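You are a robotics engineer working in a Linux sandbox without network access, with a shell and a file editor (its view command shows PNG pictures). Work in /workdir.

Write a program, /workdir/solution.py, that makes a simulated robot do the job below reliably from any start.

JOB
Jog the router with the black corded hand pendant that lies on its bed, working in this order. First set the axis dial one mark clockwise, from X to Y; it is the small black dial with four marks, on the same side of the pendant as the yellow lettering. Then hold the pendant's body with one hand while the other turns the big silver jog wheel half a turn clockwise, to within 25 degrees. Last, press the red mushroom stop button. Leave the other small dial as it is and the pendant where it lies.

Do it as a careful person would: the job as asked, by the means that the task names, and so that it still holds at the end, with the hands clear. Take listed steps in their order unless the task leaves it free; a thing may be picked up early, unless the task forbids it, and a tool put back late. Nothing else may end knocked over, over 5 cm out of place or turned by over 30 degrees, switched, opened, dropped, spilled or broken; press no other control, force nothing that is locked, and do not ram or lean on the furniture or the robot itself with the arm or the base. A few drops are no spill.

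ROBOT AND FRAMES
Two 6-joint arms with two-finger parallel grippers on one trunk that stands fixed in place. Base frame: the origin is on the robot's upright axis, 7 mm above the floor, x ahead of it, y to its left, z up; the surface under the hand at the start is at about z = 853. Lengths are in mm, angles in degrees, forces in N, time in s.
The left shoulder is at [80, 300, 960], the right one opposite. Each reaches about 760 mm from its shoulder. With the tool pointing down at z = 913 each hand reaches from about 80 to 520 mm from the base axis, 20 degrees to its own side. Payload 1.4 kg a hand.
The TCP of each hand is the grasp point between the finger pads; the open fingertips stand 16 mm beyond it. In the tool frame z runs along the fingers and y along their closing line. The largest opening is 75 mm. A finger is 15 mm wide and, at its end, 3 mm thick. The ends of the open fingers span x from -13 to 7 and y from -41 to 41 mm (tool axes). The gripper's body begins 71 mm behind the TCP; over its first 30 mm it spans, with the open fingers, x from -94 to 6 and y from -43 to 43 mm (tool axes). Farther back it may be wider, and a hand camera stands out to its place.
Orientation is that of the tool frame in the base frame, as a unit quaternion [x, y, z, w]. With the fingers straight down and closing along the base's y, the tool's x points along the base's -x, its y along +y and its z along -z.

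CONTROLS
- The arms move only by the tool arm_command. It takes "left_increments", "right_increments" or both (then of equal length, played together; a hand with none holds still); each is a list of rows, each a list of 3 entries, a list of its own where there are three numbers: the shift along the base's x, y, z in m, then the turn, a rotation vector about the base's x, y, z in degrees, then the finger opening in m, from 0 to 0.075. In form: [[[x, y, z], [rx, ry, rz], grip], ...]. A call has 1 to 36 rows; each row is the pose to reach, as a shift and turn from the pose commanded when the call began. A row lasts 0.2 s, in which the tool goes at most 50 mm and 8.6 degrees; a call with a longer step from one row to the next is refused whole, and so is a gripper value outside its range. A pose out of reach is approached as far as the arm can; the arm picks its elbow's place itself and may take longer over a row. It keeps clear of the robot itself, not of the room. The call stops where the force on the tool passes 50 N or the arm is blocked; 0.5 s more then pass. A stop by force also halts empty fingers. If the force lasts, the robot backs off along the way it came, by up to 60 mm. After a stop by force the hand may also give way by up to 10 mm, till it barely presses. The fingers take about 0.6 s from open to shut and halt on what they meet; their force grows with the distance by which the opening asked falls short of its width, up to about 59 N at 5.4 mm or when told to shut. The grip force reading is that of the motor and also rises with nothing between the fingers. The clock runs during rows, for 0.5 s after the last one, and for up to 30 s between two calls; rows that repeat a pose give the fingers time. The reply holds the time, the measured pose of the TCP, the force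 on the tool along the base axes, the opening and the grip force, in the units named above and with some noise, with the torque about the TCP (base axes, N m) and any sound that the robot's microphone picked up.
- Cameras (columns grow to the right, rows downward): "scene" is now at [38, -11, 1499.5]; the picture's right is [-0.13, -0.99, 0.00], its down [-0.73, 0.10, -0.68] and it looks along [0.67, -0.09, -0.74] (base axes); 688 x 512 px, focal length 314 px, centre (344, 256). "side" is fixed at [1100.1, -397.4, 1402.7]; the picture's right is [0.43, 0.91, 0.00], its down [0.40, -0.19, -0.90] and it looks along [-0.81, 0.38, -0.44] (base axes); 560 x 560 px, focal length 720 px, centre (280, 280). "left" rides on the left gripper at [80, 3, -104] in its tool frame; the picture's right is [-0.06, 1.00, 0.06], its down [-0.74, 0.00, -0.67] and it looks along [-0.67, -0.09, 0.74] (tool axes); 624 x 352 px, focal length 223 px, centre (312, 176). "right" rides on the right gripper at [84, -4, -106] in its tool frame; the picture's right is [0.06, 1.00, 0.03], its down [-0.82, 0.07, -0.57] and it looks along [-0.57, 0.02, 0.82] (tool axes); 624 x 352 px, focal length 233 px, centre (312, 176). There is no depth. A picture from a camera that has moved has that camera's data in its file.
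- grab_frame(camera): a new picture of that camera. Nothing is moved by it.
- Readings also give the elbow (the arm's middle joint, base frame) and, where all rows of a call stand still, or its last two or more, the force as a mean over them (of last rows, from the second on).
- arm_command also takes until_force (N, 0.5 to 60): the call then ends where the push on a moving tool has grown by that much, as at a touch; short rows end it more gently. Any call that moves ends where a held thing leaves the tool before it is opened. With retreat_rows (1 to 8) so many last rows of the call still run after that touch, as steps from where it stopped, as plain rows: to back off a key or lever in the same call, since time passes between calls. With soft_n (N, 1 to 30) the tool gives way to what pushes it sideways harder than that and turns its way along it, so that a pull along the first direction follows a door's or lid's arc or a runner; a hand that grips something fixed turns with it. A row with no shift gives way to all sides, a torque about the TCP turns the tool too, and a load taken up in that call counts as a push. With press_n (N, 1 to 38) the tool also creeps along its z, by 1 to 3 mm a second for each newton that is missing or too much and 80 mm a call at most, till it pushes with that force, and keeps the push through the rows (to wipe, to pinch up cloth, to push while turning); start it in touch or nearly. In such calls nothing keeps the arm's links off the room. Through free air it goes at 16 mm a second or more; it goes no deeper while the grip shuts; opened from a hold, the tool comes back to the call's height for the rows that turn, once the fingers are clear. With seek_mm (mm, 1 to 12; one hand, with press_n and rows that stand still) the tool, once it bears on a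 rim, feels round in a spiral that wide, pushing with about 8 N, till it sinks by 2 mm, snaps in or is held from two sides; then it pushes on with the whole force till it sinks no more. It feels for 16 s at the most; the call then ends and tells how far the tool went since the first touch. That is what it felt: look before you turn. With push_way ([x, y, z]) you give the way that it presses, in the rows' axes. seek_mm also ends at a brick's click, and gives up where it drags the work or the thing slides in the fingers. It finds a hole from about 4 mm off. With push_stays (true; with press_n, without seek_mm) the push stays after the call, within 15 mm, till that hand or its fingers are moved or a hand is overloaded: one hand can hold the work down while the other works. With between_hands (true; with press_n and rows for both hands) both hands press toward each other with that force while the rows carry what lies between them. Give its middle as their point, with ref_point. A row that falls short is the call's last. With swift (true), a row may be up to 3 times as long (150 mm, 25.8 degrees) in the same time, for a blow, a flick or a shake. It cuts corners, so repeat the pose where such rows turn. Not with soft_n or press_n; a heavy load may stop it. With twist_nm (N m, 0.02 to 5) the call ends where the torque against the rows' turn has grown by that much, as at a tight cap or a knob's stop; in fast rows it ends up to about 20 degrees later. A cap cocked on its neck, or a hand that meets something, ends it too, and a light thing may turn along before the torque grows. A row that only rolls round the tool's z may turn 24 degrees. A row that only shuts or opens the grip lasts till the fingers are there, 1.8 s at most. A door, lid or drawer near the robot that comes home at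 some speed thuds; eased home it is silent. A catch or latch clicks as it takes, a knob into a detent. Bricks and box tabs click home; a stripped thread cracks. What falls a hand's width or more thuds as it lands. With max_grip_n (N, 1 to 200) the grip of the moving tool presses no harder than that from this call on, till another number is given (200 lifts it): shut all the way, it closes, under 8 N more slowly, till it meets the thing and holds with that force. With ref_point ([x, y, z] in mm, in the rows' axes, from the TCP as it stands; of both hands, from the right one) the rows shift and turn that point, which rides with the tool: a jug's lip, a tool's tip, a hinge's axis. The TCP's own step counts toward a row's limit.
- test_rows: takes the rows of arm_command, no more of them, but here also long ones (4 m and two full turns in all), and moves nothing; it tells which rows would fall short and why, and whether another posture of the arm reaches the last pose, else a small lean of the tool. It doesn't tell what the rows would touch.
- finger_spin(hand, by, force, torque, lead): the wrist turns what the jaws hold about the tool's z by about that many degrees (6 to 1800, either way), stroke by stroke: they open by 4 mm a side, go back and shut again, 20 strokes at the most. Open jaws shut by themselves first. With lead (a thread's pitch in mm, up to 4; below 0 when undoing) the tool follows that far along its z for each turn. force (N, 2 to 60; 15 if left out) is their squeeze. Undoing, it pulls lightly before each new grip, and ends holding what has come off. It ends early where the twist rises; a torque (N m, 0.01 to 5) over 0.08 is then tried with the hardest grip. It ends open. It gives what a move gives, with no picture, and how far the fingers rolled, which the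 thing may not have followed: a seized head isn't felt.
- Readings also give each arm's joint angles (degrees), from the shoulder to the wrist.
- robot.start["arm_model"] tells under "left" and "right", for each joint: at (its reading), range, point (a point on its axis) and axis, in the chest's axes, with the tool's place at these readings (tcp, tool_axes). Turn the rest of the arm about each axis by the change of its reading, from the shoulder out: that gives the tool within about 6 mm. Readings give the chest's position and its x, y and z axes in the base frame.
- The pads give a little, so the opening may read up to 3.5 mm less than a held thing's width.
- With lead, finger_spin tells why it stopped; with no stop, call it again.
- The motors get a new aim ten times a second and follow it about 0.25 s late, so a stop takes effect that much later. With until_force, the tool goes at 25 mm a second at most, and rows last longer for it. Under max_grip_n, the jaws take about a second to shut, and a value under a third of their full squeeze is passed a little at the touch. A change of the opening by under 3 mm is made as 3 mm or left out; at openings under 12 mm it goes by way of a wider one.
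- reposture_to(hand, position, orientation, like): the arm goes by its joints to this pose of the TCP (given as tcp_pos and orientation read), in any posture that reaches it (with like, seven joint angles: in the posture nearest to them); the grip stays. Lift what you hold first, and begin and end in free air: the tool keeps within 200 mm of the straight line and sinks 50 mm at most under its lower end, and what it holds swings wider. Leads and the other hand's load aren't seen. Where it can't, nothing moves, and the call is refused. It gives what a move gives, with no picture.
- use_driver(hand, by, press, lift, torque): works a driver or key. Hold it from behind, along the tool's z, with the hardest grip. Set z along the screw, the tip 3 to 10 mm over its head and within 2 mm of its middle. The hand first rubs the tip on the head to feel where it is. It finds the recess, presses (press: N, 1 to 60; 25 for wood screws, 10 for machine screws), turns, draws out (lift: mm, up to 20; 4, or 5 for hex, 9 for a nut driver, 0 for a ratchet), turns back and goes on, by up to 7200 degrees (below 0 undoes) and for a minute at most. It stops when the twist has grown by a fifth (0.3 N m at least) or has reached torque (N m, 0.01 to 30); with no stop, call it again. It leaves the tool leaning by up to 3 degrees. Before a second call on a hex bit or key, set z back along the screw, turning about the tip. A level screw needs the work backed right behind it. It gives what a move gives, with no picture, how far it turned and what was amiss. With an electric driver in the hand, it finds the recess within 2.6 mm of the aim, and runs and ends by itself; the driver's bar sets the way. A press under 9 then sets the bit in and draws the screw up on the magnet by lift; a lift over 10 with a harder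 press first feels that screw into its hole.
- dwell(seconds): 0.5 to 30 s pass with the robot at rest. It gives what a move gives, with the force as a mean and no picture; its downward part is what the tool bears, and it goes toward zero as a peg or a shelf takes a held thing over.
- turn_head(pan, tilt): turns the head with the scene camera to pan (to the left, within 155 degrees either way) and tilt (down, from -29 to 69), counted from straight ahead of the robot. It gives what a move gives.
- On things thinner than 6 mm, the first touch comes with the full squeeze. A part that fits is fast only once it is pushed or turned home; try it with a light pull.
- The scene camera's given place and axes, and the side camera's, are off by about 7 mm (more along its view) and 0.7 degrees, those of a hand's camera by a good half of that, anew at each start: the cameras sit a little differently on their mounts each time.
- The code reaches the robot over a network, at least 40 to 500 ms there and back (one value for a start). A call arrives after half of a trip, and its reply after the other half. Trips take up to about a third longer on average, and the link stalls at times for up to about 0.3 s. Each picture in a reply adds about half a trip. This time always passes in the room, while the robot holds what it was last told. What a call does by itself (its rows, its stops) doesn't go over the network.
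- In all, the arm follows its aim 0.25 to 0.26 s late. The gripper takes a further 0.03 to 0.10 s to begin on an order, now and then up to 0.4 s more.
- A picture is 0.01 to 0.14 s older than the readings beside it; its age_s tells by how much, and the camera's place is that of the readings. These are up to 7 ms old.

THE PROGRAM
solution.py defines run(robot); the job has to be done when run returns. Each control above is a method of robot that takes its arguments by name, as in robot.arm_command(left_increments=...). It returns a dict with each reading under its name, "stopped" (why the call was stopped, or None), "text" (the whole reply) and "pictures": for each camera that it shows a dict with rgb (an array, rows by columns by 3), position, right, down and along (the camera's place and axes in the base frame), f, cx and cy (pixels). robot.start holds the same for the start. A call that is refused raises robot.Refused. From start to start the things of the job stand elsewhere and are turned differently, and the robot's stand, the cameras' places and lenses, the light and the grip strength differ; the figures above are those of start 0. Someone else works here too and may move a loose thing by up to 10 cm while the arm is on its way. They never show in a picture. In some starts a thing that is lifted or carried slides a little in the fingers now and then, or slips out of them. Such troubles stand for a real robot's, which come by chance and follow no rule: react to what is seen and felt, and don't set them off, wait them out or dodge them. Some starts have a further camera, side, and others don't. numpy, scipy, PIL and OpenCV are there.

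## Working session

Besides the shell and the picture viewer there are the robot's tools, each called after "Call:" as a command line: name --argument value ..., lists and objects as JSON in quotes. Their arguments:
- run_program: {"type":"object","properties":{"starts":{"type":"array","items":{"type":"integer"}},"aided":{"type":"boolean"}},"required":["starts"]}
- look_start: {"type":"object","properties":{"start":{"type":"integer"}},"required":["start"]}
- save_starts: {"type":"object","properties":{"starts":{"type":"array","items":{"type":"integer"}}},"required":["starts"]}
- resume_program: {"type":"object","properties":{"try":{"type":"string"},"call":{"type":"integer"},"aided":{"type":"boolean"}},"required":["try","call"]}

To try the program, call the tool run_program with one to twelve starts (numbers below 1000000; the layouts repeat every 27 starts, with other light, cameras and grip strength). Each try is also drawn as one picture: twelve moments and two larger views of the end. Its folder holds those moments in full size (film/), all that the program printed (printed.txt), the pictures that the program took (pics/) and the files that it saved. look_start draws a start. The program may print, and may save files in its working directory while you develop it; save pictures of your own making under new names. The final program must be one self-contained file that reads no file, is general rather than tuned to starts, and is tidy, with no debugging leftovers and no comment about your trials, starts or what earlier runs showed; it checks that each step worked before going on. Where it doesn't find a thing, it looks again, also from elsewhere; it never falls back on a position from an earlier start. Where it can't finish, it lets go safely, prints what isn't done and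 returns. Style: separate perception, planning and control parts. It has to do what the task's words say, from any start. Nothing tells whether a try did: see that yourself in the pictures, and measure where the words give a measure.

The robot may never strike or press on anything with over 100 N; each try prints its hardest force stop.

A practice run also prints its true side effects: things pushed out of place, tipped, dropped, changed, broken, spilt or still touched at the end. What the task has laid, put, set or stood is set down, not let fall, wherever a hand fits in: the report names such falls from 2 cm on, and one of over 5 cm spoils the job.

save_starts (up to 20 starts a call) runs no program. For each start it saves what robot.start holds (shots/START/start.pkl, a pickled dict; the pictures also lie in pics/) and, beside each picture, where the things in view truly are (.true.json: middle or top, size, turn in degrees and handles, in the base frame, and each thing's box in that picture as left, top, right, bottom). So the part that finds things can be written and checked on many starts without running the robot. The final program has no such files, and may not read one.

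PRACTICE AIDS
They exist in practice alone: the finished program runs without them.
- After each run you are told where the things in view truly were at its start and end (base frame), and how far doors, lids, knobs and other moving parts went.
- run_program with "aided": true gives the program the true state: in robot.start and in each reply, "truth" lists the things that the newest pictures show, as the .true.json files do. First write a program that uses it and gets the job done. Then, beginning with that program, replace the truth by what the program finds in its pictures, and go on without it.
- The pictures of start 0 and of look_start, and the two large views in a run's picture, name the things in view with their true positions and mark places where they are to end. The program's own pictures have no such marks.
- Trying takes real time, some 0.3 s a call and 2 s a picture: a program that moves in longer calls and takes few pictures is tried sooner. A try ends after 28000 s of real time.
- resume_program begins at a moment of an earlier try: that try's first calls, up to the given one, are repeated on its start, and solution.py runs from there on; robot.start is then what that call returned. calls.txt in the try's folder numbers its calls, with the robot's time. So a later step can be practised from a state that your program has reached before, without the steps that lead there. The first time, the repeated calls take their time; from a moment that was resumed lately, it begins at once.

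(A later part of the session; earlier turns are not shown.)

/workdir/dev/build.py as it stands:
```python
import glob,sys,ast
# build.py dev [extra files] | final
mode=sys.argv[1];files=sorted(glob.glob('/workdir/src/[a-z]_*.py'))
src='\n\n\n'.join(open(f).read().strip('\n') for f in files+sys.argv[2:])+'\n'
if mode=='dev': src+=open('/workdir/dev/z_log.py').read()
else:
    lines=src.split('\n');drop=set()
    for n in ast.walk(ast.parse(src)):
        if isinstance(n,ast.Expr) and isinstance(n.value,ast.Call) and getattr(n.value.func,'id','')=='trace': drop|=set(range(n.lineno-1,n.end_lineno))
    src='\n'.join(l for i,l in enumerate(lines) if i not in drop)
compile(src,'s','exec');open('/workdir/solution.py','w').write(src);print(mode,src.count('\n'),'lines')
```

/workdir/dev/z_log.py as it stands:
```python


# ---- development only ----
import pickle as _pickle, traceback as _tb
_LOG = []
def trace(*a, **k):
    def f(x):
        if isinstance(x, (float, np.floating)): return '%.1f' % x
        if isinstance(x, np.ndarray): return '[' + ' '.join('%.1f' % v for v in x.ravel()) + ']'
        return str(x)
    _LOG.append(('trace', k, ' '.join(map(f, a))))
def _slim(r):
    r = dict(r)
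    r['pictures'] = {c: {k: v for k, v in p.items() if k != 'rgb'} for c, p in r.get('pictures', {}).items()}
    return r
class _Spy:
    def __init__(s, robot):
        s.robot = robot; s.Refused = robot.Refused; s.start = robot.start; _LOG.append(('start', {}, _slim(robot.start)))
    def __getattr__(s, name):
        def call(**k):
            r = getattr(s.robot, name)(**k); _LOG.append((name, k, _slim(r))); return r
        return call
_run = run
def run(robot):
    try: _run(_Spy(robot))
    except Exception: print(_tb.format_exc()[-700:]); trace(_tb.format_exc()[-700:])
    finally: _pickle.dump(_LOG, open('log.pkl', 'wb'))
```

Call:
run_program --starts '[5400,5401,5402,5403,5404,5405,5406,5407,5408]'

```text
start 5400: the program ran to its end; ended at 290 s after 164 calls; force stops 0; side effects: none; picture: runs/016_start5400/film.png
truly, at the start (base frame, mm): axis selector dial middle [577.0, 38.0, 902.0], turned to -15.0 degrees (shut -45.0, open 45.0); jog pendant middle [559.0, 33.0, 872.0], turned -136.0 degrees; jog wheel middle [520.0, 72.0, 902.0], turned to 0.0 degrees (shut 0.0, open 360.0); emergency stop button middle [596.0, -5.0, 911.0], slid to 0.0 (shut 0.0, open 4.0); pendant cord middle [569.0, 272.0, 714.0]; step selector dial middle [553.0, 15.0, 902.0], turned to 0.0 degrees (shut -35.0, open 35.0); brass setting block middle [720.0, 242.0, 863.0], turned -87.0 degrees; seat slat middle [748.0, -543.0, 859.0], turned 9.0 degrees; wooden clamp knob middle [786.0, 87.0, 916.0], turned to -128.0 degrees (shut -180.0, open 1800.0); computer mouse middle [740.0, -15.0, 870.0], turned -8.0 degrees
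truly, at the end (base frame, mm): axis selector dial middle [581.0, 41.0, 902.0], turned to 15.0 degrees (shut -45.0, open 45.0); jog pendant middle [563.0, 36.0, 872.0], turned -137.0 degrees; jog wheel middle [525.0, 77.0, 902.0], turned to 182.1 degrees (shut 0.0, open 360.0); emergency stop button middle [599.0, -2.0, 906.0], slid to 4.5 (shut 0.0, open 4.0); step selector dial middle [557.0, 19.0, 902.0], turned to 0.0 degrees (shut -35.0, open 35.0); pendant cord middle [571.0, 275.0, 712.0]; brass setting block middle [720.0, 242.0, 863.0], turned -87.0 degrees
truly, parts that move: axis selector dial turns from -45 (shut) to 45 (open) degrees: -15 at the start, -15 to 16.7 on the way, 15 at the end; jog wheel turns from 0 (shut) to 360 (open) degrees: 0 at the start, 0 to 182.1 on the way, 182.1 at the end; emergency stop button slides from 0 (shut) to 4 (open) mm: 0 at the start, 0 to 4.5 on the way, 4.5 at the end; step selector dial turns from -35 (shut) to 35 (open) degrees: 0 at the start, 0 to 0 on the way, 0 at the end; wooden clamp knob turns from -180 (shut) to 1800 (open) degrees: -128 at the start, -128 to -128 on the way, -128 at the end; primary mouse button slides from 0 (shut) to 2 (open) mm: -0 at the start, -0 to -0 on the way, -0 at the end; secondary mouse button slides from 0 (shut) to 2 (open) mm: -0 at the start, -0 to -0 on the way, -0 at the end; wooden clamp arm turns from 0 (shut) to 80 (open) degrees: 0 at the start, 0 to 0 on the way, 0 at the end
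Done: axis dial at Y, wheel turned by 182 degrees, stop button pressed.

start 5401: the program ran to its end; ended at 541 s after 404 calls; force stops 0; side effects: none; picture: runs/016_start5401/film.png
truly, at the start (base frame, mm): axis selector dial middle [649.0, 87.0, 908.0], turned to -15.0 degrees (shut -45.0, open 45.0); jog pendant middle [668.0, 88.0, 878.0], turned 29.0 degrees; jog wheel middle [695.0, 40.0, 908.0], turned to 0.0 degrees (shut 0.0, open 360.0); emergency stop button middle [642.0, 134.0, 917.0], slid to 0.0 (shut 0.0, open 4.0); pendant cord middle [661.0, 210.0, 822.0]; step selector dial middle [678.0, 104.0, 908.0], turned to 0.0 degrees (shut -35.0, open 35.0); brass setting block middle [801.0, 294.0, 870.0], turned -87.0 degrees
truly, at the end (base frame, mm): axis selector dial middle [652.0, 87.0, 908.0], turned to 15.0 degrees (shut -45.0, open 45.0); jog pendant middle [671.0, 88.0, 878.0], turned 29.0 degrees; jog wheel middle [697.0, 39.0, 908.0], turned to 188.7 degrees (shut 0.0, open 360.0); emergency stop button middle [646.0, 134.0, 913.0], slid to 4.5 (shut 0.0, open 4.0); pendant cord middle [662.0, 210.0, 822.0]; step selector dial middle [681.0, 103.0, 908.0], turned to -0.0 degrees (shut -35.0, open 35.0); brass setting block middle [801.0, 294.0, 870.0], turned -87.0 degrees
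truly, parts that move: axis selector dial turns from -45 (shut) to 45 (open) degrees: -15 at the start, -15.1 to 17.3 on the way, 15 at the end; jog wheel turns from 0 (shut) to 360 (open) degrees: 0 at the start, 0 to 188.7 on the way, 188.7 at the end; emergency stop button slides from 0 (shut) to 4 (open) mm: 0 at the start, 0 to 4.5 on the way, 4.5 at the end; step selector dial turns from -35 (shut) to 35 (open) degrees: 0 at the start, 0 to 0 on the way, -0 at the end; wooden clamp knob turns from -180 (shut) to 1800 (open) degrees: -128 at the start, -128 to -128 on the way, -128 at the end; primary mouse button slides from 0 (shut) to 2 (open) mm: -0 at the start, -0 to -0 on the way, -0 at the end; scroll wheel turns from 0 (shut) to 360 (open) degrees: 0 at the start, 0 to 0 on the way, 0 at the end; secondary mouse button slides from 0 (shut) to 2 (open) mm: -0 at the start, -0 to -0 on the way, -0 at the end
Done: axis dial at Y, wheel turned by 180 degrees, stop button pressed.

start 5402: the program ran to its end; ended at 264 s after 161 calls; force stops 0; side effects: none; picture: runs/016_start5402/film.png
truly, at the start (base frame, mm): axis selector dial middle [496.0, 76.0, 901.0], turned to -15.0 degrees (shut -45.0, open 45.0); jog pendant middle [514.0, 76.0, 871.0], turned 27.0 degrees; jog wheel middle [539.0, 27.0, 901.0], turned to 0.0 degrees (shut 0.0, open 360.0); emergency stop button middle [491.0, 123.0, 909.0], slid to 0.0 (shut 0.0, open 4.0); pendant cord middle [529.0, 201.0, 813.0]; step selector dial middle [525.0, 91.0, 901.0], turned to 0.0 degrees (shut -35.0, open 35.0); brass setting block middle [710.0, 288.0, 861.0], turned -84.0 degrees; wooden clamp knob middle [782.0, 136.0, 914.0], turned to -128.0 degrees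 (shut -180.0, open 1800.0); seat slat middle [776.0, -494.0, 857.0], turned 14.0 degrees; computer mouse middle [737.0, 13.0, 869.0], turned -7.0 degrees; wooden clamp arm middle [808.0, 136.0, 869.0], turned to 0.0 degrees (shut 0.0, open 80.0)
truly, at the end (base frame, mm): axis selector dial middle [498.0, 77.0, 901.0], turned to 15.0 degrees (shut -45.0, open 45.0); jog pendant middle [517.0, 77.0, 871.0], turned 26.0 degrees; jog wheel middle [541.0, 27.0, 901.0], turned to 178.0 degrees (shut 0.0, open 360.0); emergency stop button middle [493.0, 124.0, 905.0], slid to 4.5 (shut 0.0, open 4.0); pendant cord middle [530.0, 202.0, 813.0]; step selector dial middle [528.0, 92.0, 901.0], turned to 0.0 degrees (shut -35.0, open 35.0); brass setting block middle [710.0, 288.0, 861.0], turned -84.0 degrees; wooden clamp knob middle [782.0, 136.0, 914.0], turned to -128.0 degrees (shut -180.0, open 1800.0)
truly, parts that move: axis selector dial turns from -45 (shut) to 45 (open) degrees: -15 at the start, -15.5 to 16.7 on the way, 15 at the end; jog wheel turns from 0 (shut) to 360 (open) degrees: 0 at the start, 0 to 178 on the way, 178 at the end; emergency stop button slides from 0 (shut) to 4 (open) mm: 0 at the start, 0 to 4.5 on the way, 4.5 at the end; step selector dial turns from -35 (shut) to 35 (open) degrees: 0 at the start, 0 to 0 on the way, 0 at the end; wooden clamp knob turns from -180 (shut) to 1800 (open) degrees: -128 at the start, -128 to -128 on the way, -128 at the end; wooden clamp arm turns from 0 (shut) to 80 (open) degrees: 0 at the start, 0 to 0 on the way, 0 at the end; primary mouse button slides from 0 (shut) to 2 (open) mm: -0 at the start, -0 to -0 on the way, -0 at the end; secondary mouse button slides from 0 (shut) to 2 (open)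 mm: -0 at the start, -0 to -0 on the way, -0 at the end
Done: axis dial at Y, wheel turned by 172 degrees, stop button pressed.

start 5403: the program ran to its end; ended at 303 s after 192 calls; force stops 0; side effects: none; picture: runs/016_start5403/film.png
truly, at the start (base frame, mm): axis selector dial middle [650.0, -93.0, 901.0], turned to -15.0 degrees (shut -45.0, open 45.0); jog pendant middle [636.0, -105.0, 871.0], turned -113.0 degrees; jog wheel middle [585.0, -84.0, 901.0], turned to -0.0 degrees (shut 0.0, open 360.0); emergency stop button middle [684.0, -126.0, 910.0], slid to 0.0 (shut 0.0, open 4.0); pendant cord middle [642.0, 172.0, 787.0]; step selector dial middle [637.0, -124.0, 901.0], turned to 0.0 degrees (shut -35.0, open 35.0); seat slat middle [705.0, -612.0, 858.0], turned 2.0 degrees
truly, at the end (base frame, mm): axis selector dial middle [653.0, -100.0, 901.0], turned to 15.0 degrees (shut -45.0, open 45.0); jog pendant middle [639.0, -112.0, 871.0], turned -113.0 degrees; jog wheel middle [588.0, -90.0, 901.0], turned to 184.2 degrees (shut 0.0, open 360.0); emergency stop button middle [687.0, -133.0, 906.0], slid to 4.5 (shut 0.0, open 4.0); step selector dial middle [640.0, -131.0, 901.0], turned to -0.0 degrees (shut -35.0, open 35.0); pendant cord middle [642.0, 170.0, 786.0]
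truly, parts that move: axis selector dial turns from -45 (shut) to 45 (open) degrees: -15 at the start, -15 to 16.1 on the way, 15 at the end; jog wheel turns from 0 (shut) to 360 (open) degrees: -0 at the start, -0 to 184.2 on the way, 184.2 at the end; emergency stop button slides from 0 (shut) to 4 (open) mm: 0 at the start, 0 to 4.5 on the way, 4.5 at the end; step selector dial turns from -35 (shut) to 35 (open) degrees: 0 at the start, 0 to 0 on the way, -0 at the end; primary mouse button slides from 0 (shut) to 2 (open) mm: -0 at the start, -0 to -0 on the way, -0 at the end; scroll wheel turns from 0 (shut) to 360 (open) degrees: 0 at the start, 0 to 0 on the way, 0 at the end; secondary mouse button slides from 0 (shut) to 2 (open) mm: -0 at the start, -0 to -0 on the way, -0 at the end; wooden clamp knob turns from -180 (shut) to 1800 (open) degrees: -128 at the start, -128 to -128 on the way, -128 at the end
Setback: the right arm was stopped: stopped in row 5 (right hand): the arm was blocked (hand on something outside); the commanded pose is now the measured one
Done: axis dial at Y, wheel turned by 186 degrees, stop button pressed.

start 5404: the program ran to its end; ended at 271 s after 156 calls; force stops 0; side effects: none; picture: runs/016_start5404/film.png
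truly, at the start (base frame, mm): axis selector dial middle [557.0, 26.0, 912.0], turned to -15.0 degrees (shut -45.0, open 45.0); jog pendant middle [575.0, 20.0, 882.0], turned 10.0 degrees; jog wheel middle [584.0, -34.0, 912.0], turned to 0.0 degrees (shut 0.0, open 360.0); emergency stop button middle [566.0, 72.0, 920.0], slid to 0.0 (shut 0.0, open 4.0); pendant cord middle [596.0, 135.0, 818.0]; step selector dial middle [590.0, 32.0, 912.0], turned to 0.0 degrees (shut -35.0, open 35.0); brass setting block middle [775.0, 188.0, 873.0], turned -91.0 degrees
truly, at the end (base frame, mm): axis selector dial middle [558.0, 26.0, 912.0], turned to 15.0 degrees (shut -45.0, open 45.0); jog pendant middle [576.0, 20.0, 882.0], turned 8.0 degrees; jog wheel middle [584.0, -35.0, 912.0], turned to 177.9 degrees (shut 0.0, open 360.0); emergency stop button middle [568.0, 72.0, 916.0], slid to 4.5 (shut 0.0, open 4.0); pendant cord middle [596.0, 135.0, 818.0]; step selector dial middle [591.0, 31.0, 912.0], turned to 0.0 degrees (shut -35.0, open 35.0); brass setting block middle [775.0, 188.0, 873.0], turned -91.0 degrees
truly, parts that move: axis selector dial turns from -45 (shut) to 45 (open) degrees: -15 at the start, -15 to 16.2 on the way, 15 at the end; jog wheel turns from 0 (shut) to 360 (open) degrees: 0 at the start, 0 to 177.9 on the way, 177.9 at the end; emergency stop button slides from 0 (shut) to 4 (open) mm: 0 at the start, 0 to 4.5 on the way, 4.5 at the end; step selector dial turns from -35 (shut) to 35 (open) degrees: 0 at the start, 0 to 0 on the way, 0 at the end; wooden clamp knob turns from -180 (shut) to 1800 (open) degrees: -128 at the start, -128 to -128 on the way, -128 at the end; wooden clamp arm turns from 0 (shut) to 80 (open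) degrees: 0 at the start, 0 to 0 on the way, 0 at the end; primary mouse button slides from 0 (shut) to 2 (open) mm: -0 at the start, -0 to -0 on the way, -0 at the end; spindle head slides from -70 (shut) to 75 (open) mm: -0 at the start, -0 to -0 on the way, -0 at the end
Done: axis dial at Y, wheel turned by 174 degrees, stop button pressed.

start 5405: the program ran to its end; ended at 305 s after 156 calls; force stops 0; side effects: none; picture: runs/016_start5405/film.png
truly, at the start (base frame, mm): axis selector dial middle [590.0, 28.0, 910.0], turned to -15.0 degrees (shut -45.0, open 45.0); jog pendant middle [600.0, 12.0, 880.0], turned -30.0 degrees; jog wheel middle [572.0, -35.0, 910.0], turned to -0.0 degrees (shut 0.0, open 360.0); emergency stop button middle [626.0, 58.0, 919.0], slid to 0.0 (shut 0.0, open 4.0); pendant cord middle [627.0, 135.0, 812.0]; step selector dial middle [618.0, 11.0, 910.0], turned to 0.0 degrees (shut -35.0, open 35.0)
truly, at the end (base frame, mm): axis selector dial middle [588.0, 25.0, 910.0], turned to 15.0 degrees (shut -45.0, open 45.0); jog pendant middle [597.0, 9.0, 880.0], turned -31.0 degrees; jog wheel middle [569.0, -39.0, 910.0], turned to 177.1 degrees (shut 0.0, open 360.0); emergency stop button middle [624.0, 54.0, 914.0], slid to 4.5 (shut 0.0, open 4.0); pendant cord middle [627.0, 135.0, 812.0]; step selector dial middle [616.0, 8.0, 910.0], turned to 0.0 degrees (shut -35.0, open 35.0)
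truly, parts that move: axis selector dial turns from -45 (shut) to 45 (open) degrees: -15 at the start, -15 to 15 on the way, 15 at the end; jog wheel turns from 0 (shut) to 360 (open) degrees: -0 at the start, -0 to 177.1 on the way, 177.1 at the end; emergency stop button slides from 0 (shut) to 4 (open) mm: 0 at the start, 0 to 4.5 on the way, 4.5 at the end; step selector dial turns from -35 (shut) to 35 (open) degrees: 0 at the start, 0 to 0 on the way, 0 at the end; wooden clamp knob turns from -180 (shut) to 1800 (open) degrees: -128 at the start, -128 to -128 on the way, -128 at the end; wooden clamp arm turns from 0 (shut) to 80 (open) degrees: 0 at the start, 0 to 0 on the way, 0 at the end; primary mouse button slides from 0 (shut) to 2 (open) mm: -0 at the start, -0 to -0 on the way, -0 at the end; spindle head slides from -70 (shut) to 75 (open) mm: -0 at the start, -0 to -0 on the way, -0 at the end
Done: axis dial at Y, wheel turned by 176 degrees, stop button pressed.

start 5406: the program ran to its end; ended at 248 s after 144 calls; force stops 0; side effects: none; picture: runs/016_start5406/film.png
truly, at the start (base frame, mm): axis selector dial middle [525.0, 89.0, 917.0], turned to -15.0 degrees (shut -45.0, open 45.0); jog pendant middle [507.0, 82.0, 887.0], turned -131.0 degrees; jog wheel middle [466.0, 118.0, 917.0], turned to 0.0 degrees (shut 0.0, open 360.0); emergency stop button middle [547.0, 48.0, 925.0], slid to 0.0 (shut 0.0, open 4.0); pendant cord middle [549.0, 316.0, 736.0]; step selector dial middle [503.0, 64.0, 917.0], turned to 0.0 degrees (shut -35.0, open 35.0); brass setting block middle [748.0, 290.0, 877.0], turned -87.0 degrees
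truly, at the end (base frame, mm): axis selector dial middle [524.0, 89.0, 917.0], turned to 15.0 degrees (shut -45.0, open 45.0); jog pendant middle [507.0, 81.0, 887.0], turned -129.0 degrees; jog wheel middle [463.0, 116.0, 917.0], turned to 180.4 degrees (shut 0.0, open 360.0); emergency stop button middle [548.0, 49.0, 921.0], slid to 4.5 (shut 0.0, open 4.0); step selector dial middle [503.0, 63.0, 917.0], turned to 0.0 degrees (shut -35.0, open 35.0); pendant cord middle [547.0, 315.0, 738.0]
truly, parts that move: axis selector dial turns from -45 (shut) to 45 (open) degrees: -15 at the start, -15 to 15 on the way, 15 at the end; jog wheel turns from 0 (shut) to 360 (open) degrees: 0 at the start, 0 to 180.4 on the way, 180.4 at the end; emergency stop button slides from 0 (shut) to 4 (open) mm: 0 at the start, 0 to 4.5 on the way, 4.5 at the end; step selector dial turns from -35 (shut) to 35 (open) degrees: 0 at the start, 0 to 0 on the way, 0 at the end; secondary mouse button slides from 0 (shut) to 2 (open) mm: -0 at the start, -0 to -0 on the way, -0 at the end; primary mouse button slides from 0 (shut) to 2 (open) mm: -0 at the start, -0 to -0 on the way, -0 at the end; wooden clamp knob turns from -180 (shut) to 1800 (open) degrees: -128 at the start, -128 to -128 on the way, -128 at the end; wooden clamp arm turns from 0 (shut) to 80 (open) degrees: 0 at the start, 0 to 0 on the way, 0 at the end
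Done: axis dial at Y, wheel turned by 180 degrees, stop button pressed.

start 5407: the program ran to its end; ended at 254 s after 145 calls; force stops 0; side effects: none; picture: runs/016_start5407/film.png
truly, at the start (base frame, mm): axis selector dial middle [635.0, -47.0, 900.0], turned to -15.0 degrees (shut -45.0, open 45.0); jog pendant middle [617.0, -43.0, 870.0], turned -164.0 degrees; jog wheel middle [602.0, 10.0, 900.0], turned to 0.0 degrees (shut 0.0, open 360.0); emergency stop button middle [631.0, -93.0, 909.0], slid to 0.0 (shut 0.0, open 4.0); pendant cord middle [645.0, 278.0, 740.0]; step selector dial middle [603.0, -55.0, 900.0], turned to 0.0 degrees (shut -35.0, open 35.0); brass setting block middle [790.0, 262.0, 862.0], turned -89.0 degrees
truly, at the end (base frame, mm): axis selector dial middle [639.0, -47.0, 900.0], turned to 15.0 degrees (shut -45.0, open 45.0); jog pendant middle [620.0, -43.0, 870.0], turned -163.0 degrees; jog wheel middle [604.0, 10.0, 900.0], turned to 172.9 degrees (shut 0.0, open 360.0); emergency stop button middle [635.0, -94.0, 905.0], slid to 4.5 (shut 0.0, open 4.0); step selector dial middle [607.0, -56.0, 900.0], turned to 0.0 degrees (shut -35.0, open 35.0); pendant cord middle [645.0, 279.0, 740.0]; brass setting block middle [790.0, 262.0, 862.0], turned -89.0 degrees
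truly, parts that move: axis selector dial turns from -45 (shut) to 45 (open) degrees: -15 at the start, -25.1 to 15.4 on the way, 15 at the end; jog wheel turns from 0 (shut) to 360 (open) degrees: 0 at the start, -0.1 to 173.3 on the way, 172.9 at the end; emergency stop button slides from 0 (shut) to 4 (open) mm: 0 at the start, 0 to 4.5 on the way, 4.5 at the end; step selector dial turns from -35 (shut) to 35 (open) degrees: 0 at the start, 0 to 0 on the way, 0 at the end; secondary mouse button slides from 0 (shut) to 2 (open) mm: -0 at the start, -0 to -0 on the way, -0 at the end; scroll wheel turns from 0 (shut) to 360 (open) degrees: 0 at the start, 0 to 0 on the way, 0 at the end; primary mouse button slides from 0 (shut) to 2 (open) mm: -0 at the start, -0 to -0 on the way, -0 at the end; wooden clamp knob turns from -180 (shut) to 1800 (open) degrees: -128 at the start, -128 to -128 on the way, -128 at the end
Done: axis dial at Y, wheel turned by 172 degrees, stop button pressed.

start 5408: the program ran to its end; ended at 386 s after 270 calls; force stops 0; side effects: none; picture: runs/016_start5408/film.png
truly, at the start (base frame, mm): axis selector dial middle [534.0, 57.0, 899.0], turned to -15.0 degrees (shut -45.0, open 45.0); jog pendant middle [543.0, 73.0, 869.0], turned 89.0 degrees; jog wheel middle [598.0, 73.0, 899.0], turned to -0.0 degrees (shut 0.0, open 360.0); emergency stop button middle [490.0, 74.0, 908.0], slid to 0.0 (shut 0.0, open 4.0); step selector dial middle [534.0, 90.0, 899.0], turned to -0.0 degrees (shut -35.0, open 35.0); pendant cord middle [650.0, 308.0, 775.0]; brass setting block middle [734.0, 320.0, 860.0], turned -84.0 degrees; wooden clamp knob middle [809.0, 170.0, 913.0], turned to -128.0 degrees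 (shut -180.0, open 1800.0); computer mouse middle [768.0, 68.0, 868.0], turned -61.0 degrees
truly, at the end (base frame, mm): axis selector dial middle [538.0, 62.0, 899.0], turned to 15.0 degrees (shut -45.0, open 45.0); jog pendant middle [547.0, 79.0, 869.0], turned 91.0 degrees; jog wheel middle [603.0, 80.0, 899.0], turned to 178.5 degrees (shut 0.0, open 360.0); emergency stop button middle [494.0, 78.0, 903.0], slid to 4.5 (shut 0.0, open 4.0); step selector dial middle [538.0, 95.0, 899.0], turned to -0.0 degrees (shut -35.0, open 35.0); pendant cord middle [652.0, 309.0, 774.0]; brass setting block middle [734.0, 320.0, 860.0], turned -84.0 degrees; wooden clamp knob middle [809.0, 170.0, 913.0], turned to -128.0 degrees (shut -180.0, open 1800.0)
truly, parts that move: axis selector dial turns from -45 (shut) to 45 (open) degrees: -15 at the start, -15.3 to 15.7 on the way, 15 at the end; jog wheel turns from 0 (shut) to 360 (open) degrees: -0 at the start, -0 to 178.6 on the way, 178.5 at the end; emergency stop button slides from 0 (shut) to 4 (open) mm: 0 at the start, 0 to 4.5 on the way, 4.5 at the end; step selector dial turns from -35 (shut) to 35 (open) degrees: -0 at the start, -0 to -0 on the way, -0 at the end; wooden clamp knob turns from -180 (shut) to 1800 (open) degrees: -128 at the start, -128 to -128 on the way, -128 at the end; secondary mouse button slides from 0 (shut) to 2 (open) mm: -0 at the start, -0 to -0 on the way, -0 at the end; wooden clamp arm turns from 0 (shut) to 80 (open) degrees: 0 at the start, 0 to 0 on the way, 0 at the end; spindle head slides from -70 (shut) to 75 (open) mm: -0 at the start, -0 to -0 on the way, -0 at the end
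Done: axis dial at Y, wheel turned by 174 degrees, stop button pressed.
```

View /workdir/runs/016_start5403/film.png

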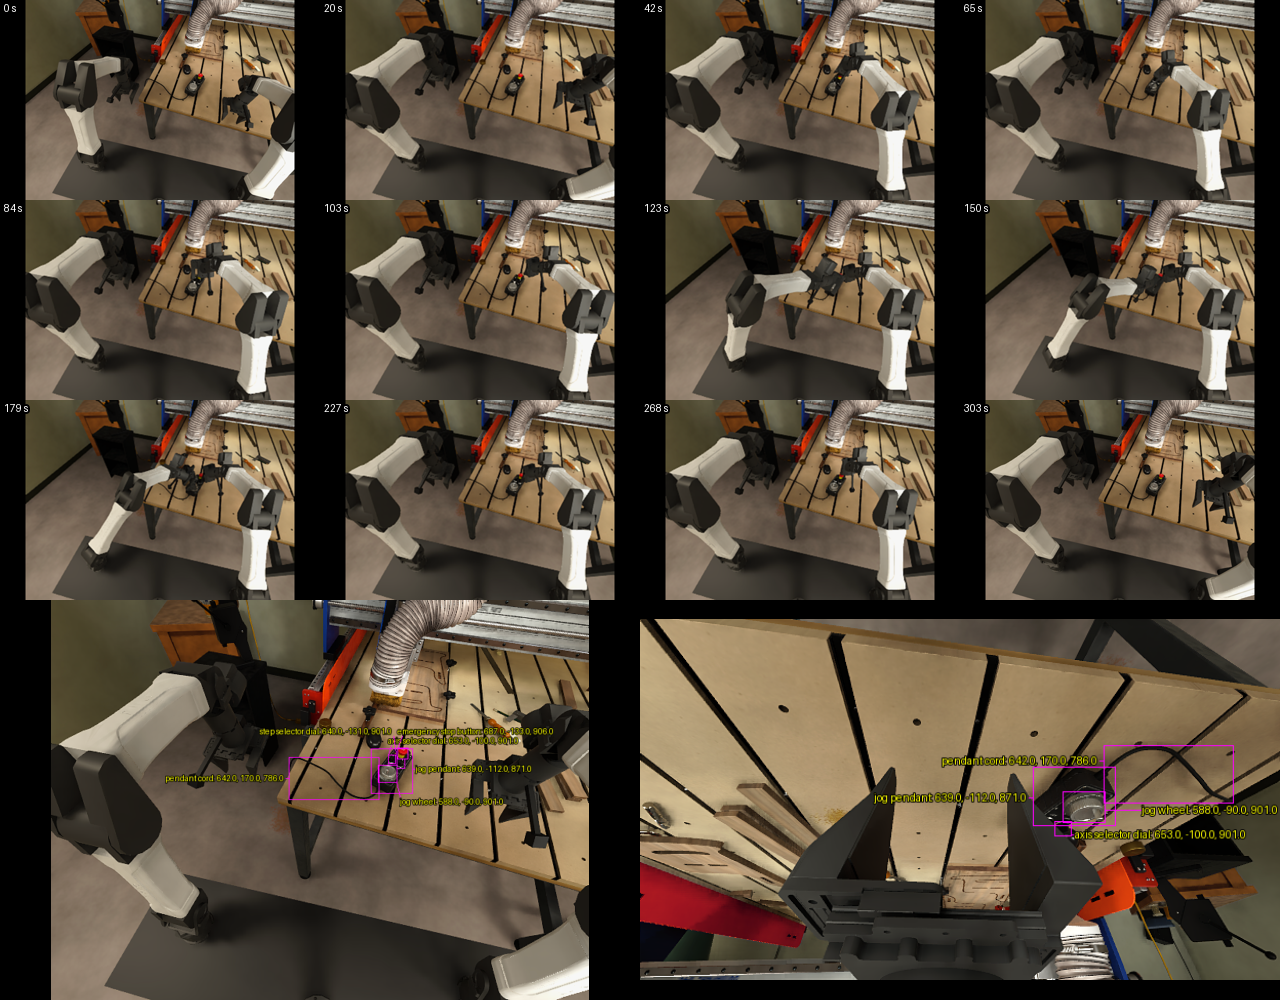

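```bash
cd /workdir && ls runs/016_start5403 && cut -c1-170 runs/016_start5403/calls.txt | grep -n -i -B6 -A4 "block\|stopp" | head -40; head -5 runs/016_start5403/calls.txt | cut -c1-200; md5sum solution.py; cp solution.py dev/solution_016.py
```

```text
calls.txt
film
film.png
pics
printed.txt
solution.py
1 2.4 s arm_command
2 4.5 s arm_command
3 4.6 s grab_frame
4 8.8 s arm_command
5 8.9 s grab_frame
186809f4bc8114d7e1905f44b09645b7  solution.py
```

```bash
cd /workdir && python3 dev/build.py dev
```

```text
dev 1366 lines
```

Call:
run_program --starts '[5403,5401,5407,5408]' --aided true

```text
start 5403: the program ran to its end; ended at 326 s after 195 calls; force stops 0; side effects: none; picture: runs/017_start5403/film.png
truly, at the start (base frame, mm): axis selector dial middle [650.0, -93.0, 901.0], turned to -15.0 degrees (shut -45.0, open 45.0); jog pendant middle [636.0, -105.0, 871.0], turned -113.0 degrees; jog wheel middle [585.0, -84.0, 901.0], turned to -0.0 degrees (shut 0.0, open 360.0); emergency stop button middle [684.0, -126.0, 910.0], slid to 0.0 (shut 0.0, open 4.0); pendant cord middle [642.0, 172.0, 787.0]; step selector dial middle [637.0, -124.0, 901.0], turned to 0.0 degrees (shut -35.0, open 35.0); seat slat middle [705.0, -612.0, 858.0], turned 2.0 degrees
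truly, at the end (base frame, mm): axis selector dial middle [608.0, -105.0, 901.0], turned to 15.0 degrees (shut -45.0, open 45.0); jog pendant middle [591.0, -113.0, 871.0], turned -128.0 degrees; jog wheel middle [547.0, -79.0, 901.0], turned to 180.1 degrees (shut 0.0, open 360.0); emergency stop button middle [632.0, -146.0, 906.0], slid to 4.5 (shut 0.0, open 4.0); step selector dial middle [587.0, -131.0, 901.0], turned to -0.0 degrees (shut -35.0, open 35.0); pendant cord middle [638.0, 182.0, 782.0]
truly, parts that move: axis selector dial turns from -45 (shut) to 45 (open) degrees: -15 at the start, -15 to 15 on the way, 15 at the end; jog wheel turns from 0 (shut) to 360 (open) degrees: -0 at the start, -0.1 to 180.1 on the way, 180.1 at the end; emergency stop button slides from 0 (shut) to 4 (open) mm: 0 at the start, 0 to 4.5 on the way, 4.5 at the end; step selector dial turns from -35 (shut) to 35 (open) degrees: 0 at the start, 0 to 0 on the way, -0 at the end; primary mouse button slides from 0 (shut) to 2 (open) mm: -0 at the start, -0 to -0 on the way, -0 at the end; scroll wheel turns from 0 (shut) to 360 (open) degrees: 0 at the start, 0 to 0 on the way, 0 at the end; secondary mouse button slides from 0 (shut) to 2 (open) mm: -0 at the start, -0 to -0 on the way, -0 at the end; wooden clamp knob turns from -180 (shut) to 1800 (open) degrees: -128 at the start, -128 to -128 on the way, -128 at the end
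Setback: the right camera does not find the pendant where it was
Setback: the left camera does not find the pendant where it was
Setback: the left camera does not find the pendant where it was
Setback: the left camera does not find the pendant where it was
Setback: the left camera does not find the pendant where it was
Setback: the left camera does not find the pendant where it was
Setback: the left camera does not find the pendant where it was
Not done: stop button

start 5401: the program ran to its end; ended at 455 s after 335 calls; force stops 0; side effects: none; picture: runs/017_start5401/film.png
truly, at the start (base frame, mm): axis selector dial middle [649.0, 87.0, 908.0], turned to -15.0 degrees (shut -45.0, open 45.0); jog pendant middle [668.0, 88.0, 878.0], turned 29.0 degrees; jog wheel middle [695.0, 40.0, 908.0], turned to 0.0 degrees (shut 0.0, open 360.0); emergency stop button middle [642.0, 134.0, 917.0], slid to 0.0 (shut 0.0, open 4.0); pendant cord middle [661.0, 210.0, 822.0]; step selector dial middle [678.0, 104.0, 908.0], turned to 0.0 degrees (shut -35.0, open 35.0); brass setting block middle [801.0, 294.0, 870.0], turned -87.0 degrees
truly, at the end (base frame, mm): axis selector dial middle [650.0, 88.0, 908.0], turned to 15.0 degrees (shut -45.0, open 45.0); jog pendant middle [669.0, 89.0, 878.0], turned 29.0 degrees; jog wheel middle [696.0, 40.0, 908.0], turned to 183.1 degrees (shut 0.0, open 360.0); emergency stop button middle [643.0, 135.0, 913.0], slid to 4.5 (shut 0.0, open 4.0); pendant cord middle [661.0, 211.0, 822.0]; step selector dial middle [679.0, 104.0, 908.0], turned to -0.0 degrees (shut -35.0, open 35.0); brass setting block middle [801.0, 294.0, 870.0], turned -87.0 degrees
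truly, parts that move: axis selector dial turns from -45 (shut) to 45 (open) degrees: -15 at the start, -15 to 18 on the way, 15 at the end; jog wheel turns from 0 (shut) to 360 (open) degrees: 0 at the start, -0.5 to 183.1 on the way, 183.1 at the end; emergency stop button slides from 0 (shut) to 4 (open) mm: 0 at the start, 0 to 4.5 on the way, 4.5 at the end; step selector dial turns from -35 (shut) to 35 (open) degrees: 0 at the start, 0 to 0 on the way, -0 at the end; wooden clamp knob turns from -180 (shut) to 1800 (open) degrees: -128 at the start, -128 to -128 on the way, -128 at the end; primary mouse button slides from 0 (shut) to 2 (open) mm: -0 at the start, -0 to -0 on the way, -0 at the end; scroll wheel turns from 0 (shut) to 360 (open) degrees: 0 at the start, 0 to 0 on the way, 0 at the end; secondary mouse button slides from 0 (shut) to 2 (open) mm: -0 at the start, -0 to -0 on the way, -0 at the end
Done: axis dial at Y, wheel turned by 186 degrees, stop button pressed.

start 5407: the program ran to its end; ended at 253 s after 146 calls; force stops 0; side effects: none; picture: runs/017_start5407/film.png
truly, at the start (base frame, mm): axis selector dial middle [635.0, -47.0, 900.0], turned to -15.0 degrees (shut -45.0, open 45.0); jog pendant middle [617.0, -43.0, 870.0], turned -164.0 degrees; jog wheel middle [602.0, 10.0, 900.0], turned to 0.0 degrees (shut 0.0, open 360.0); emergency stop button middle [631.0, -93.0, 909.0], slid to 0.0 (shut 0.0, open 4.0); pendant cord middle [645.0, 278.0, 740.0]; step selector dial middle [603.0, -55.0, 900.0], turned to 0.0 degrees (shut -35.0, open 35.0); brass setting block middle [790.0, 262.0, 862.0], turned -89.0 degrees
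truly, at the end (base frame, mm): axis selector dial middle [635.0, -47.0, 900.0], turned to 15.0 degrees (shut -45.0, open 45.0); jog pendant middle [617.0, -44.0, 870.0], turned -163.0 degrees; jog wheel middle [601.0, 10.0, 900.0], turned to 179.0 degrees (shut 0.0, open 360.0); emergency stop button middle [632.0, -94.0, 905.0], slid to 4.5 (shut 0.0, open 4.0); step selector dial middle [603.0, -57.0, 900.0], turned to 0.0 degrees (shut -35.0, open 35.0); pendant cord middle [644.0, 279.0, 740.0]; brass setting block middle [790.0, 262.0, 862.0], turned -89.0 degrees
truly, parts that move: axis selector dial turns from -45 (shut) to 45 (open) degrees: -15 at the start, -21.3 to 17 on the way, 15 at the end; jog wheel turns from 0 (shut) to 360 (open) degrees: 0 at the start, 0 to 179 on the way, 179 at the end; emergency stop button slides from 0 (shut) to 4 (open) mm: 0 at the start, 0 to 4.5 on the way, 4.5 at the end; step selector dial turns from -35 (shut) to 35 (open) degrees: 0 at the start, 0 to 0 on the way, 0 at the end; secondary mouse button slides from 0 (shut) to 2 (open) mm: -0 at the start, -0 to -0 on the way, -0 at the end; scroll wheel turns from 0 (shut) to 360 (open) degrees: 0 at the start, 0 to 0 on the way, 0 at the end; primary mouse button slides from 0 (shut) to 2 (open) mm: -0 at the start, -0 to -0 on the way, -0 at the end; wooden clamp knob turns from -180 (shut) to 1800 (open) degrees: -128 at the start, -128 to -128 on the way, -128 at the end
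Done: axis dial at Y, wheel turned by 178 degrees, stop button pressed.

start 5408: the program ran to its end; ended at 484 s after 342 calls; force stops 0; side effects: none; picture: runs/017_start5408/film.png
truly, at the start (base frame, mm): axis selector dial middle [534.0, 57.0, 899.0], turned to -15.0 degrees (shut -45.0, open 45.0); jog pendant middle [543.0, 73.0, 869.0], turned 89.0 degrees; jog wheel middle [598.0, 73.0, 899.0], turned to -0.0 degrees (shut 0.0, open 360.0); emergency stop button middle [490.0, 74.0, 908.0], slid to 0.0 (shut 0.0, open 4.0); step selector dial middle [534.0, 90.0, 899.0], turned to -0.0 degrees (shut -35.0, open 35.0); pendant cord middle [650.0, 308.0, 775.0]; brass setting block middle [734.0, 320.0, 860.0], turned -84.0 degrees; wooden clamp knob middle [809.0, 170.0, 913.0], turned to -128.0 degrees (shut -180.0, open 1800.0); computer mouse middle [768.0, 68.0, 868.0], turned -61.0 degrees
truly, at the end (base frame, mm): axis selector dial middle [537.0, 62.0, 899.0], turned to 15.0 degrees (shut -45.0, open 45.0); jog pendant middle [545.0, 79.0, 869.0], turned 91.0 degrees; jog wheel middle [601.0, 80.0, 899.0], turned to 179.8 degrees (shut 0.0, open 360.0); emergency stop button middle [493.0, 77.0, 903.0], slid to 4.5 (shut 0.0, open 4.0); step selector dial middle [536.0, 95.0, 899.0], turned to -0.0 degrees (shut -35.0, open 35.0); pendant cord middle [651.0, 310.0, 774.0]; brass setting block middle [734.0, 320.0, 860.0], turned -84.0 degrees; wooden clamp knob middle [809.0, 170.0, 913.0], turned to -128.0 degrees (shut -180.0, open 1800.0)
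truly, parts that move: axis selector dial turns from -45 (shut) to 45 (open) degrees: -15 at the start, -16.8 to 15.1 on the way, 15 at the end; jog wheel turns from 0 (shut) to 360 (open) degrees: -0 at the start, -0 to 179.8 on the way, 179.8 at the end; emergency stop button slides from 0 (shut) to 4 (open) mm: 0 at the start, 0 to 4.5 on the way, 4.5 at the end; step selector dial turns from -35 (shut) to 35 (open) degrees: -0 at the start, -0 to -0 on the way, -0 at the end; wooden clamp knob turns from -180 (shut) to 1800 (open) degrees: -128 at the start, -128 to -128 on the way, -128 at the end; secondary mouse button slides from 0 (shut) to 2 (open) mm: -0 at the start, -0 to -0 on the way, -0 at the end; wooden clamp arm turns from 0 (shut) to 80 (open) degrees: 0 at the start, 0 to 0 on the way, 0 at the end; spindle head slides from -70 (shut) to 75 (open) mm: -0 at the start, -0 to -0 on the way, -0 at the end
Setback: the right arm was stopped: stopped in row 3 (right hand): the held thing left the tool; the commanded pose is now the measured one
Done: axis dial at Y, wheel turned by 184 degrees, stop button pressed.
```

```bash
cd /workdir/dev && cat show.py; python3 show.py 017_start5403 '.' 135 200 | cut -c1-220
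```

```text
from lib import *
# show.py RUN [regex] [from to]
L=load(sys.argv[1],False);pat=sys.argv[2] if len(sys.argv)>2 else '.';lo,hi=(map(int,sys.argv[3:5]) if len(sys.argv)>3 else (0,9999));i=-1;last=None;known=None
for n,k,r in L:
    out=None
    if n=='trace': out='  '+r
    else:
        i+=1
        if n=='arm_command':
            h='left' if 'left_increments' in k else 'right'
            odd=[l for l in r['text'].split('\n') if not re.match(r'(t:|left_|right_|chest|head|truth|(left|right) joints allow)',l)]
            out=f"cmd {h[0]} t{r['t']} n{len(k[h+'_increments'])} F{np.round(r.get(h+'_mean force',r[h+'_force'])).astype(int)} Mz{r[h+'_moment'][2]} w{r[h+'_opening']} g{r[h+'_grasp_force']} "+('ODD '+' '.join(odd)[:200] if odd else '')
        elif r.get('truth') and r['pictures']:
            s=state(r['truth'])
            if s!=last: out='TRUE '+str(s).replace('.0','')
            last=s
    if out and lo<=i<=hi and re.search(pat,out): print(i,out)
135 cmd l t205.8 n11 F[ 2  0 -1] Mz-0.07 w75.0 g0.1 
135   travel left [-1.5 -4.0 5.2]
136   look left fine 90.9 154 0.5 [0.9 -3.0 1.9] [1.8 -0.6 -0.3]
136   WHEEL 179.2 178.0 10.9 [14.2 -186.6 113.8]
136   WHEEL = 178.0 176.0
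137 cmd l t210.5 n19 F[ 3 -1  2] Mz0.06 w75.0 g0.0 
138 cmd r t212.1 n5 F[-6 -2  0] Mz0.02 w0.0 g42.0 
139 cmd r t214.7 n10 F[4 2 0] Mz-0.02 w0.0 g42.0 
140 cmd r t218.3 n15 F[3 1 2] Mz0.0 w0.0 g42.6 
140   VIEW 1.0 0.0 52.0 16.0 1.5 [0.1]
141 cmd l t222.7 n19 F[-6  3 -2] Mz-0.02 w75.0 g0.2 
141   travel left [-0.2 0.5 1.7]
142   look left fine 84.3 177 0.5 [-1.7 -1.1 0.3] [-1.1 0.3 0.3]
142   DIAL 15.0 13.0 4.7 13.0
143 cmd l t227.4 n19 F[3 0 1] Mz0.0 w75.0 g0.2 
143   VIEW -0.4 0.0 40.0 24.0 1.3 [0.3]
144 cmd r t231.0 n15 F[-7 -3 -1] Mz0.02 w74.6 g0.1 
144   travel right [0.6 4.6 1.7]
145   look right fine 81.6 239 0.3 [3.4 -2.3 7.9] [-0.4 -1.2 -0.1]
145   DIAL 15.0 13.0 9.0 13.0
146 cmd r t234.8 n15 F[5 0 2] Mz-0.01 w74.6 g0.1 
146   VIEW 0.2 0.0 44.0 24.0 1.3 [0.6]
147 cmd r t238.1 n13 F[-5 -3 -2] Mz0.02 w74.6 g0.0 
147   travel right [1.5 2.9 5.1]
148   look right fine 85.2 236 0.4 [0.7 -2.2 -0.7] [-0.0 -0.3 0.1]
148   REACH right 0 4.3 52.0 [16.2 48.3 43.8 32.3 0.3 -2.9]
149 cmd r t240.2 n6 F[-8 -2 -1] Mz0.0 w11.9 g0.1 
149   travel right [0.2 -1.1 -4.4]
150   look right fine 84.5 142 0.4 [-1.2 -2.9 -2.1] [0.3 -0.0 -1.0]
150   home right [-1.9 -3.8 -16.2] -2.3 [0.0 0.0 0.0]
151 cmd r t242.1 n5 F[-8 -2 -2] Mz-0.04 w11.9 g0.1 
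152   look right close 83.7 165 0.3 [-0.3 -0.3 -0.6] [-0.0 0.0 0.2]
152   home right [-1.9 -2.9 -0.4] -2.2 [-1.6 -2.7 0.3]
153 cmd r t243.3 n2 F[ 0  1 -1] Mz-0.04 w11.9 g0.1 
154   look right close 86.3 180 0.3 [0.4 0.2 1.2] [0.2 0.2 -0.1]
154   home right [-0.3 1.3 0.7] 1.3 [-2.3 -1.5 -0.3]
154   home right [0.3 1.1 -7.3] 1.2 [0.0 0.0 0.0]
155 cmd r t244.8 n3 F[-5 -2  0] Mz0.01 w11.9 g0.1 
156   look right close 82.3 167 0.3 [-0.7 1.7 -1.5] [-0.1 -0.1 0.2]
156   home right [-1.5 0.7 -6.3] 1.4 [-0.9 -1.1 -4.7]
157 cmd r t246.3 n3 F[0 0 1] Mz-0.01 w11.9 g0.1 
158   look right close 84.0 198 0.3 [-0.6 1.5 0.1] [0.0 0.0 -0.2]
158   home right [-0.3 0.7 1.4] 0.7 [-0.7 -1.8 -3.4]
159 cmd r t248.2 n5 F[-2  0  3] Mz0.03 w11.9 g0.3 
159   press 3 [-1.9 1.6 3.6] 2.0 [-1.6, 0.1, 3.4] 11.9
160 cmd r t249.8 n5 F[-9 -4  5] Mz0.11 w11.9 g0.3 
160   press 6 [-2.4 0.4 5.7] 0.9 [-9.1, -3.9, 5.1] 11.9
161 cmd r t251.3 n5 F[-3 -1  8] Mz0.03 w12.0 g0.6 
161   press 9 [-0.8 -0.3 7.9] -0.3 [-3.0, -1.1, 7.8] 12.0
162 cmd r t252.9 n5 F[ 3  1 12] Mz0.06 w12.0 g1.0 
162   press 12 [-3.8 -1.4 10.0] -0.5 [3.0, 0.7, 12.4] 12.0
163 cmd r t254.5 n5 F[-2 -1 15] Mz0.07 w12.0 g0.6 
163   press 16 [-3.6 -0.5 12.6] 0.2 [-1.6, -0.6, 14.8] 12.0
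164 cmd r t256.1 n5 F[ 4  1 18] Mz0.01 w12.1 g1.5 
164   press 20 [-1.5 -0.9 16.7] -1.0 [3.5, 0.6, 18.5] 12.1
165 cmd r t257.7 n5 F[-3  1 22] Mz0.07 w12.0 g0.3 ODD heard: click
165   press 24 [23.4 6.8 49.7] -2.0 [-3.0, 0.9, 21.9] 12.0
166 cmd r t260.0 n9 F[0 0 2] Mz0.01 w11.9 g0.1 
167 cmd r t262.6 n10 F[ 0  0 -2] Mz0.03 w11.9 g0.0 
168 cmd r t265.2 n10 F[7 1 1] Mz0.01 w11.9 g0.1 
168   VIEW 0.0 0.0 36.0 28.0 1.5 [0.1]
169 cmd r t267.0 n6 F[6 0 0] Mz0.05 w75.0 g0.0 
169   travel right [1.0 1.3 0.2]
170 TRUE ([591, -113, 871], -128, 0, 15, -0, 180.1, 4.5)
170   look right fine 14.2 43 0.9 [-5.8 0.1 4.4] [0.2 0.8 -0.8]
170   look right rough 46.0 135 0.7 [-20.5 -4.1 -11.5] [-6.2 -6.3 -7.9]
170   SETBACK the right camera does not find the pendant where it was
171 cmd r t270.7 n13 F[4 1 2] Mz-0.01 w75.0 g0.1 
172   VIEW 0.7 0.0 52.0 20.0 1.5 [0.2]
173 cmd l t275.2 n18 F[-4  4 -1] Mz0.0 w75.0 g0.0 
173   travel left [-0.4 -3.4 -2.0]
174   look left fine 32.2 44 2.3 [-7.3 -10.2 -3.6] [0.8 0.5 -1.0]
174   look left rough 37.2 49 3.1 [4.9 -26.9 -11.6] [0.3 3.9 3.6]
174   SETBACK the left camera does not find the pendant where it was
175 cmd l t279.9 n18 F[0 0 0] Mz0.01 w75.0 g0.1 
176   VIEW 0.7 0.0 52.0 20.0 1.5 [0.2]
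177 cmd l t284.3 n18 F[-5  4 -2] Mz-0.02 w75.0 g0.0 
177   travel left [1.9 -3.3 0.7]
178   look left fine 29.1 40 2.1 [-8.1 -9.5 -3.1] [0.5 0.3 -1.0]
178   look left rough 38.1 49 2.8 [4.6 -26.3 -10.2] [0.6 3.8 3.6]
178   SETBACK the left camera does not find the pendant where it was
179 cmd l t289.0 n18 F[ 3 -2  0] Mz-0.01 w75.0 g0.1 
180   VIEW 0.7 0.0 52.0 20.0 1.5 [0.2]
181 cmd l t293.4 n18 F[-5  4 -2] Mz-0.01 w75.0 g0.1 
181   travel left [-0.4 -5.3 6.1]
182   look left fine 27.6 38 2.1 [-6.9 -10.1 -4.5] [0.0 -0.1 -1.5]
182   look left rough 41.0 52 3.1 [8.8 -29.5 -12.9] [1.2 4.5 2.3]
182   SETBACK the left camera does not find the pendant where it was
183 cmd l t298.2 n18 F[ 0 -1  0] Mz0.01 w75.0 g0.1 
184   VIEW 0.7 0.0 52.0 20.0 1.5 [0.2]
185 cmd l t302.6 n18 F[-1  2  0] Mz0.01 w75.0 g0.1 
185   travel left [-0.9 -3.3 1.6]
186   look left fine 29.8 42 2.3 [-7.6 -10.5 -4.3] [0.2 0.6 -1.1]
186   look left rough 36.4 48 3.0 [6.9 -28.9 -12.4] [0.3 3.9 2.8]
186   SETBACK the left camera does not find the pendant where it was
187 cmd l t307.3 n18 F[ 3 -1  1] Mz0.02 w75.0 g0.2 
188   VIEW 0.7 0.0 52.0 20.0 1.5 [0.2]
189 cmd l t311.7 n18 F[ 6 -3  3] Mz-0.03 w75.0 g0.0 
189   travel left [-1.6 -0.6 -0.9]
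190   look left fine 26.4 38 2.1 [-6.3 -10.7 -4.0] [0.3 0.5 -1.5]
190   look left rough 37.1 51 3.0 [7.8 -30.5 -13.5] [-0.6 4.6 4.1]
190   SETBACK the left camera does not find the pendant where it was
191 cmd l t316.4 n18 F[ 2 -1  0] Mz0.03 w75.0 g0.1 
192   VIEW 0.7 0.0 52.0 20.0 1.5 [0.2]
193 cmd l t320.8 n18 F[-4  3 -1] Mz-0.04 w75.0 g0.1 
193   travel left [-1.6 -6.7 -1.3]
194   look left fine 28.3 39 2.2 [-7.4 -9.4 -3.5] [0.6 0.1 -1.0]
194   look left rough 39.7 54 2.8 [6.5 -28.7 -12.4] [0.2 4.4 4.5]
194   SETBACK the left camera does not find the pendant where it was
195 cmd l t325.6 n18 F[ 4 -1  1] Mz0.04 w75.0 g0.1 
```

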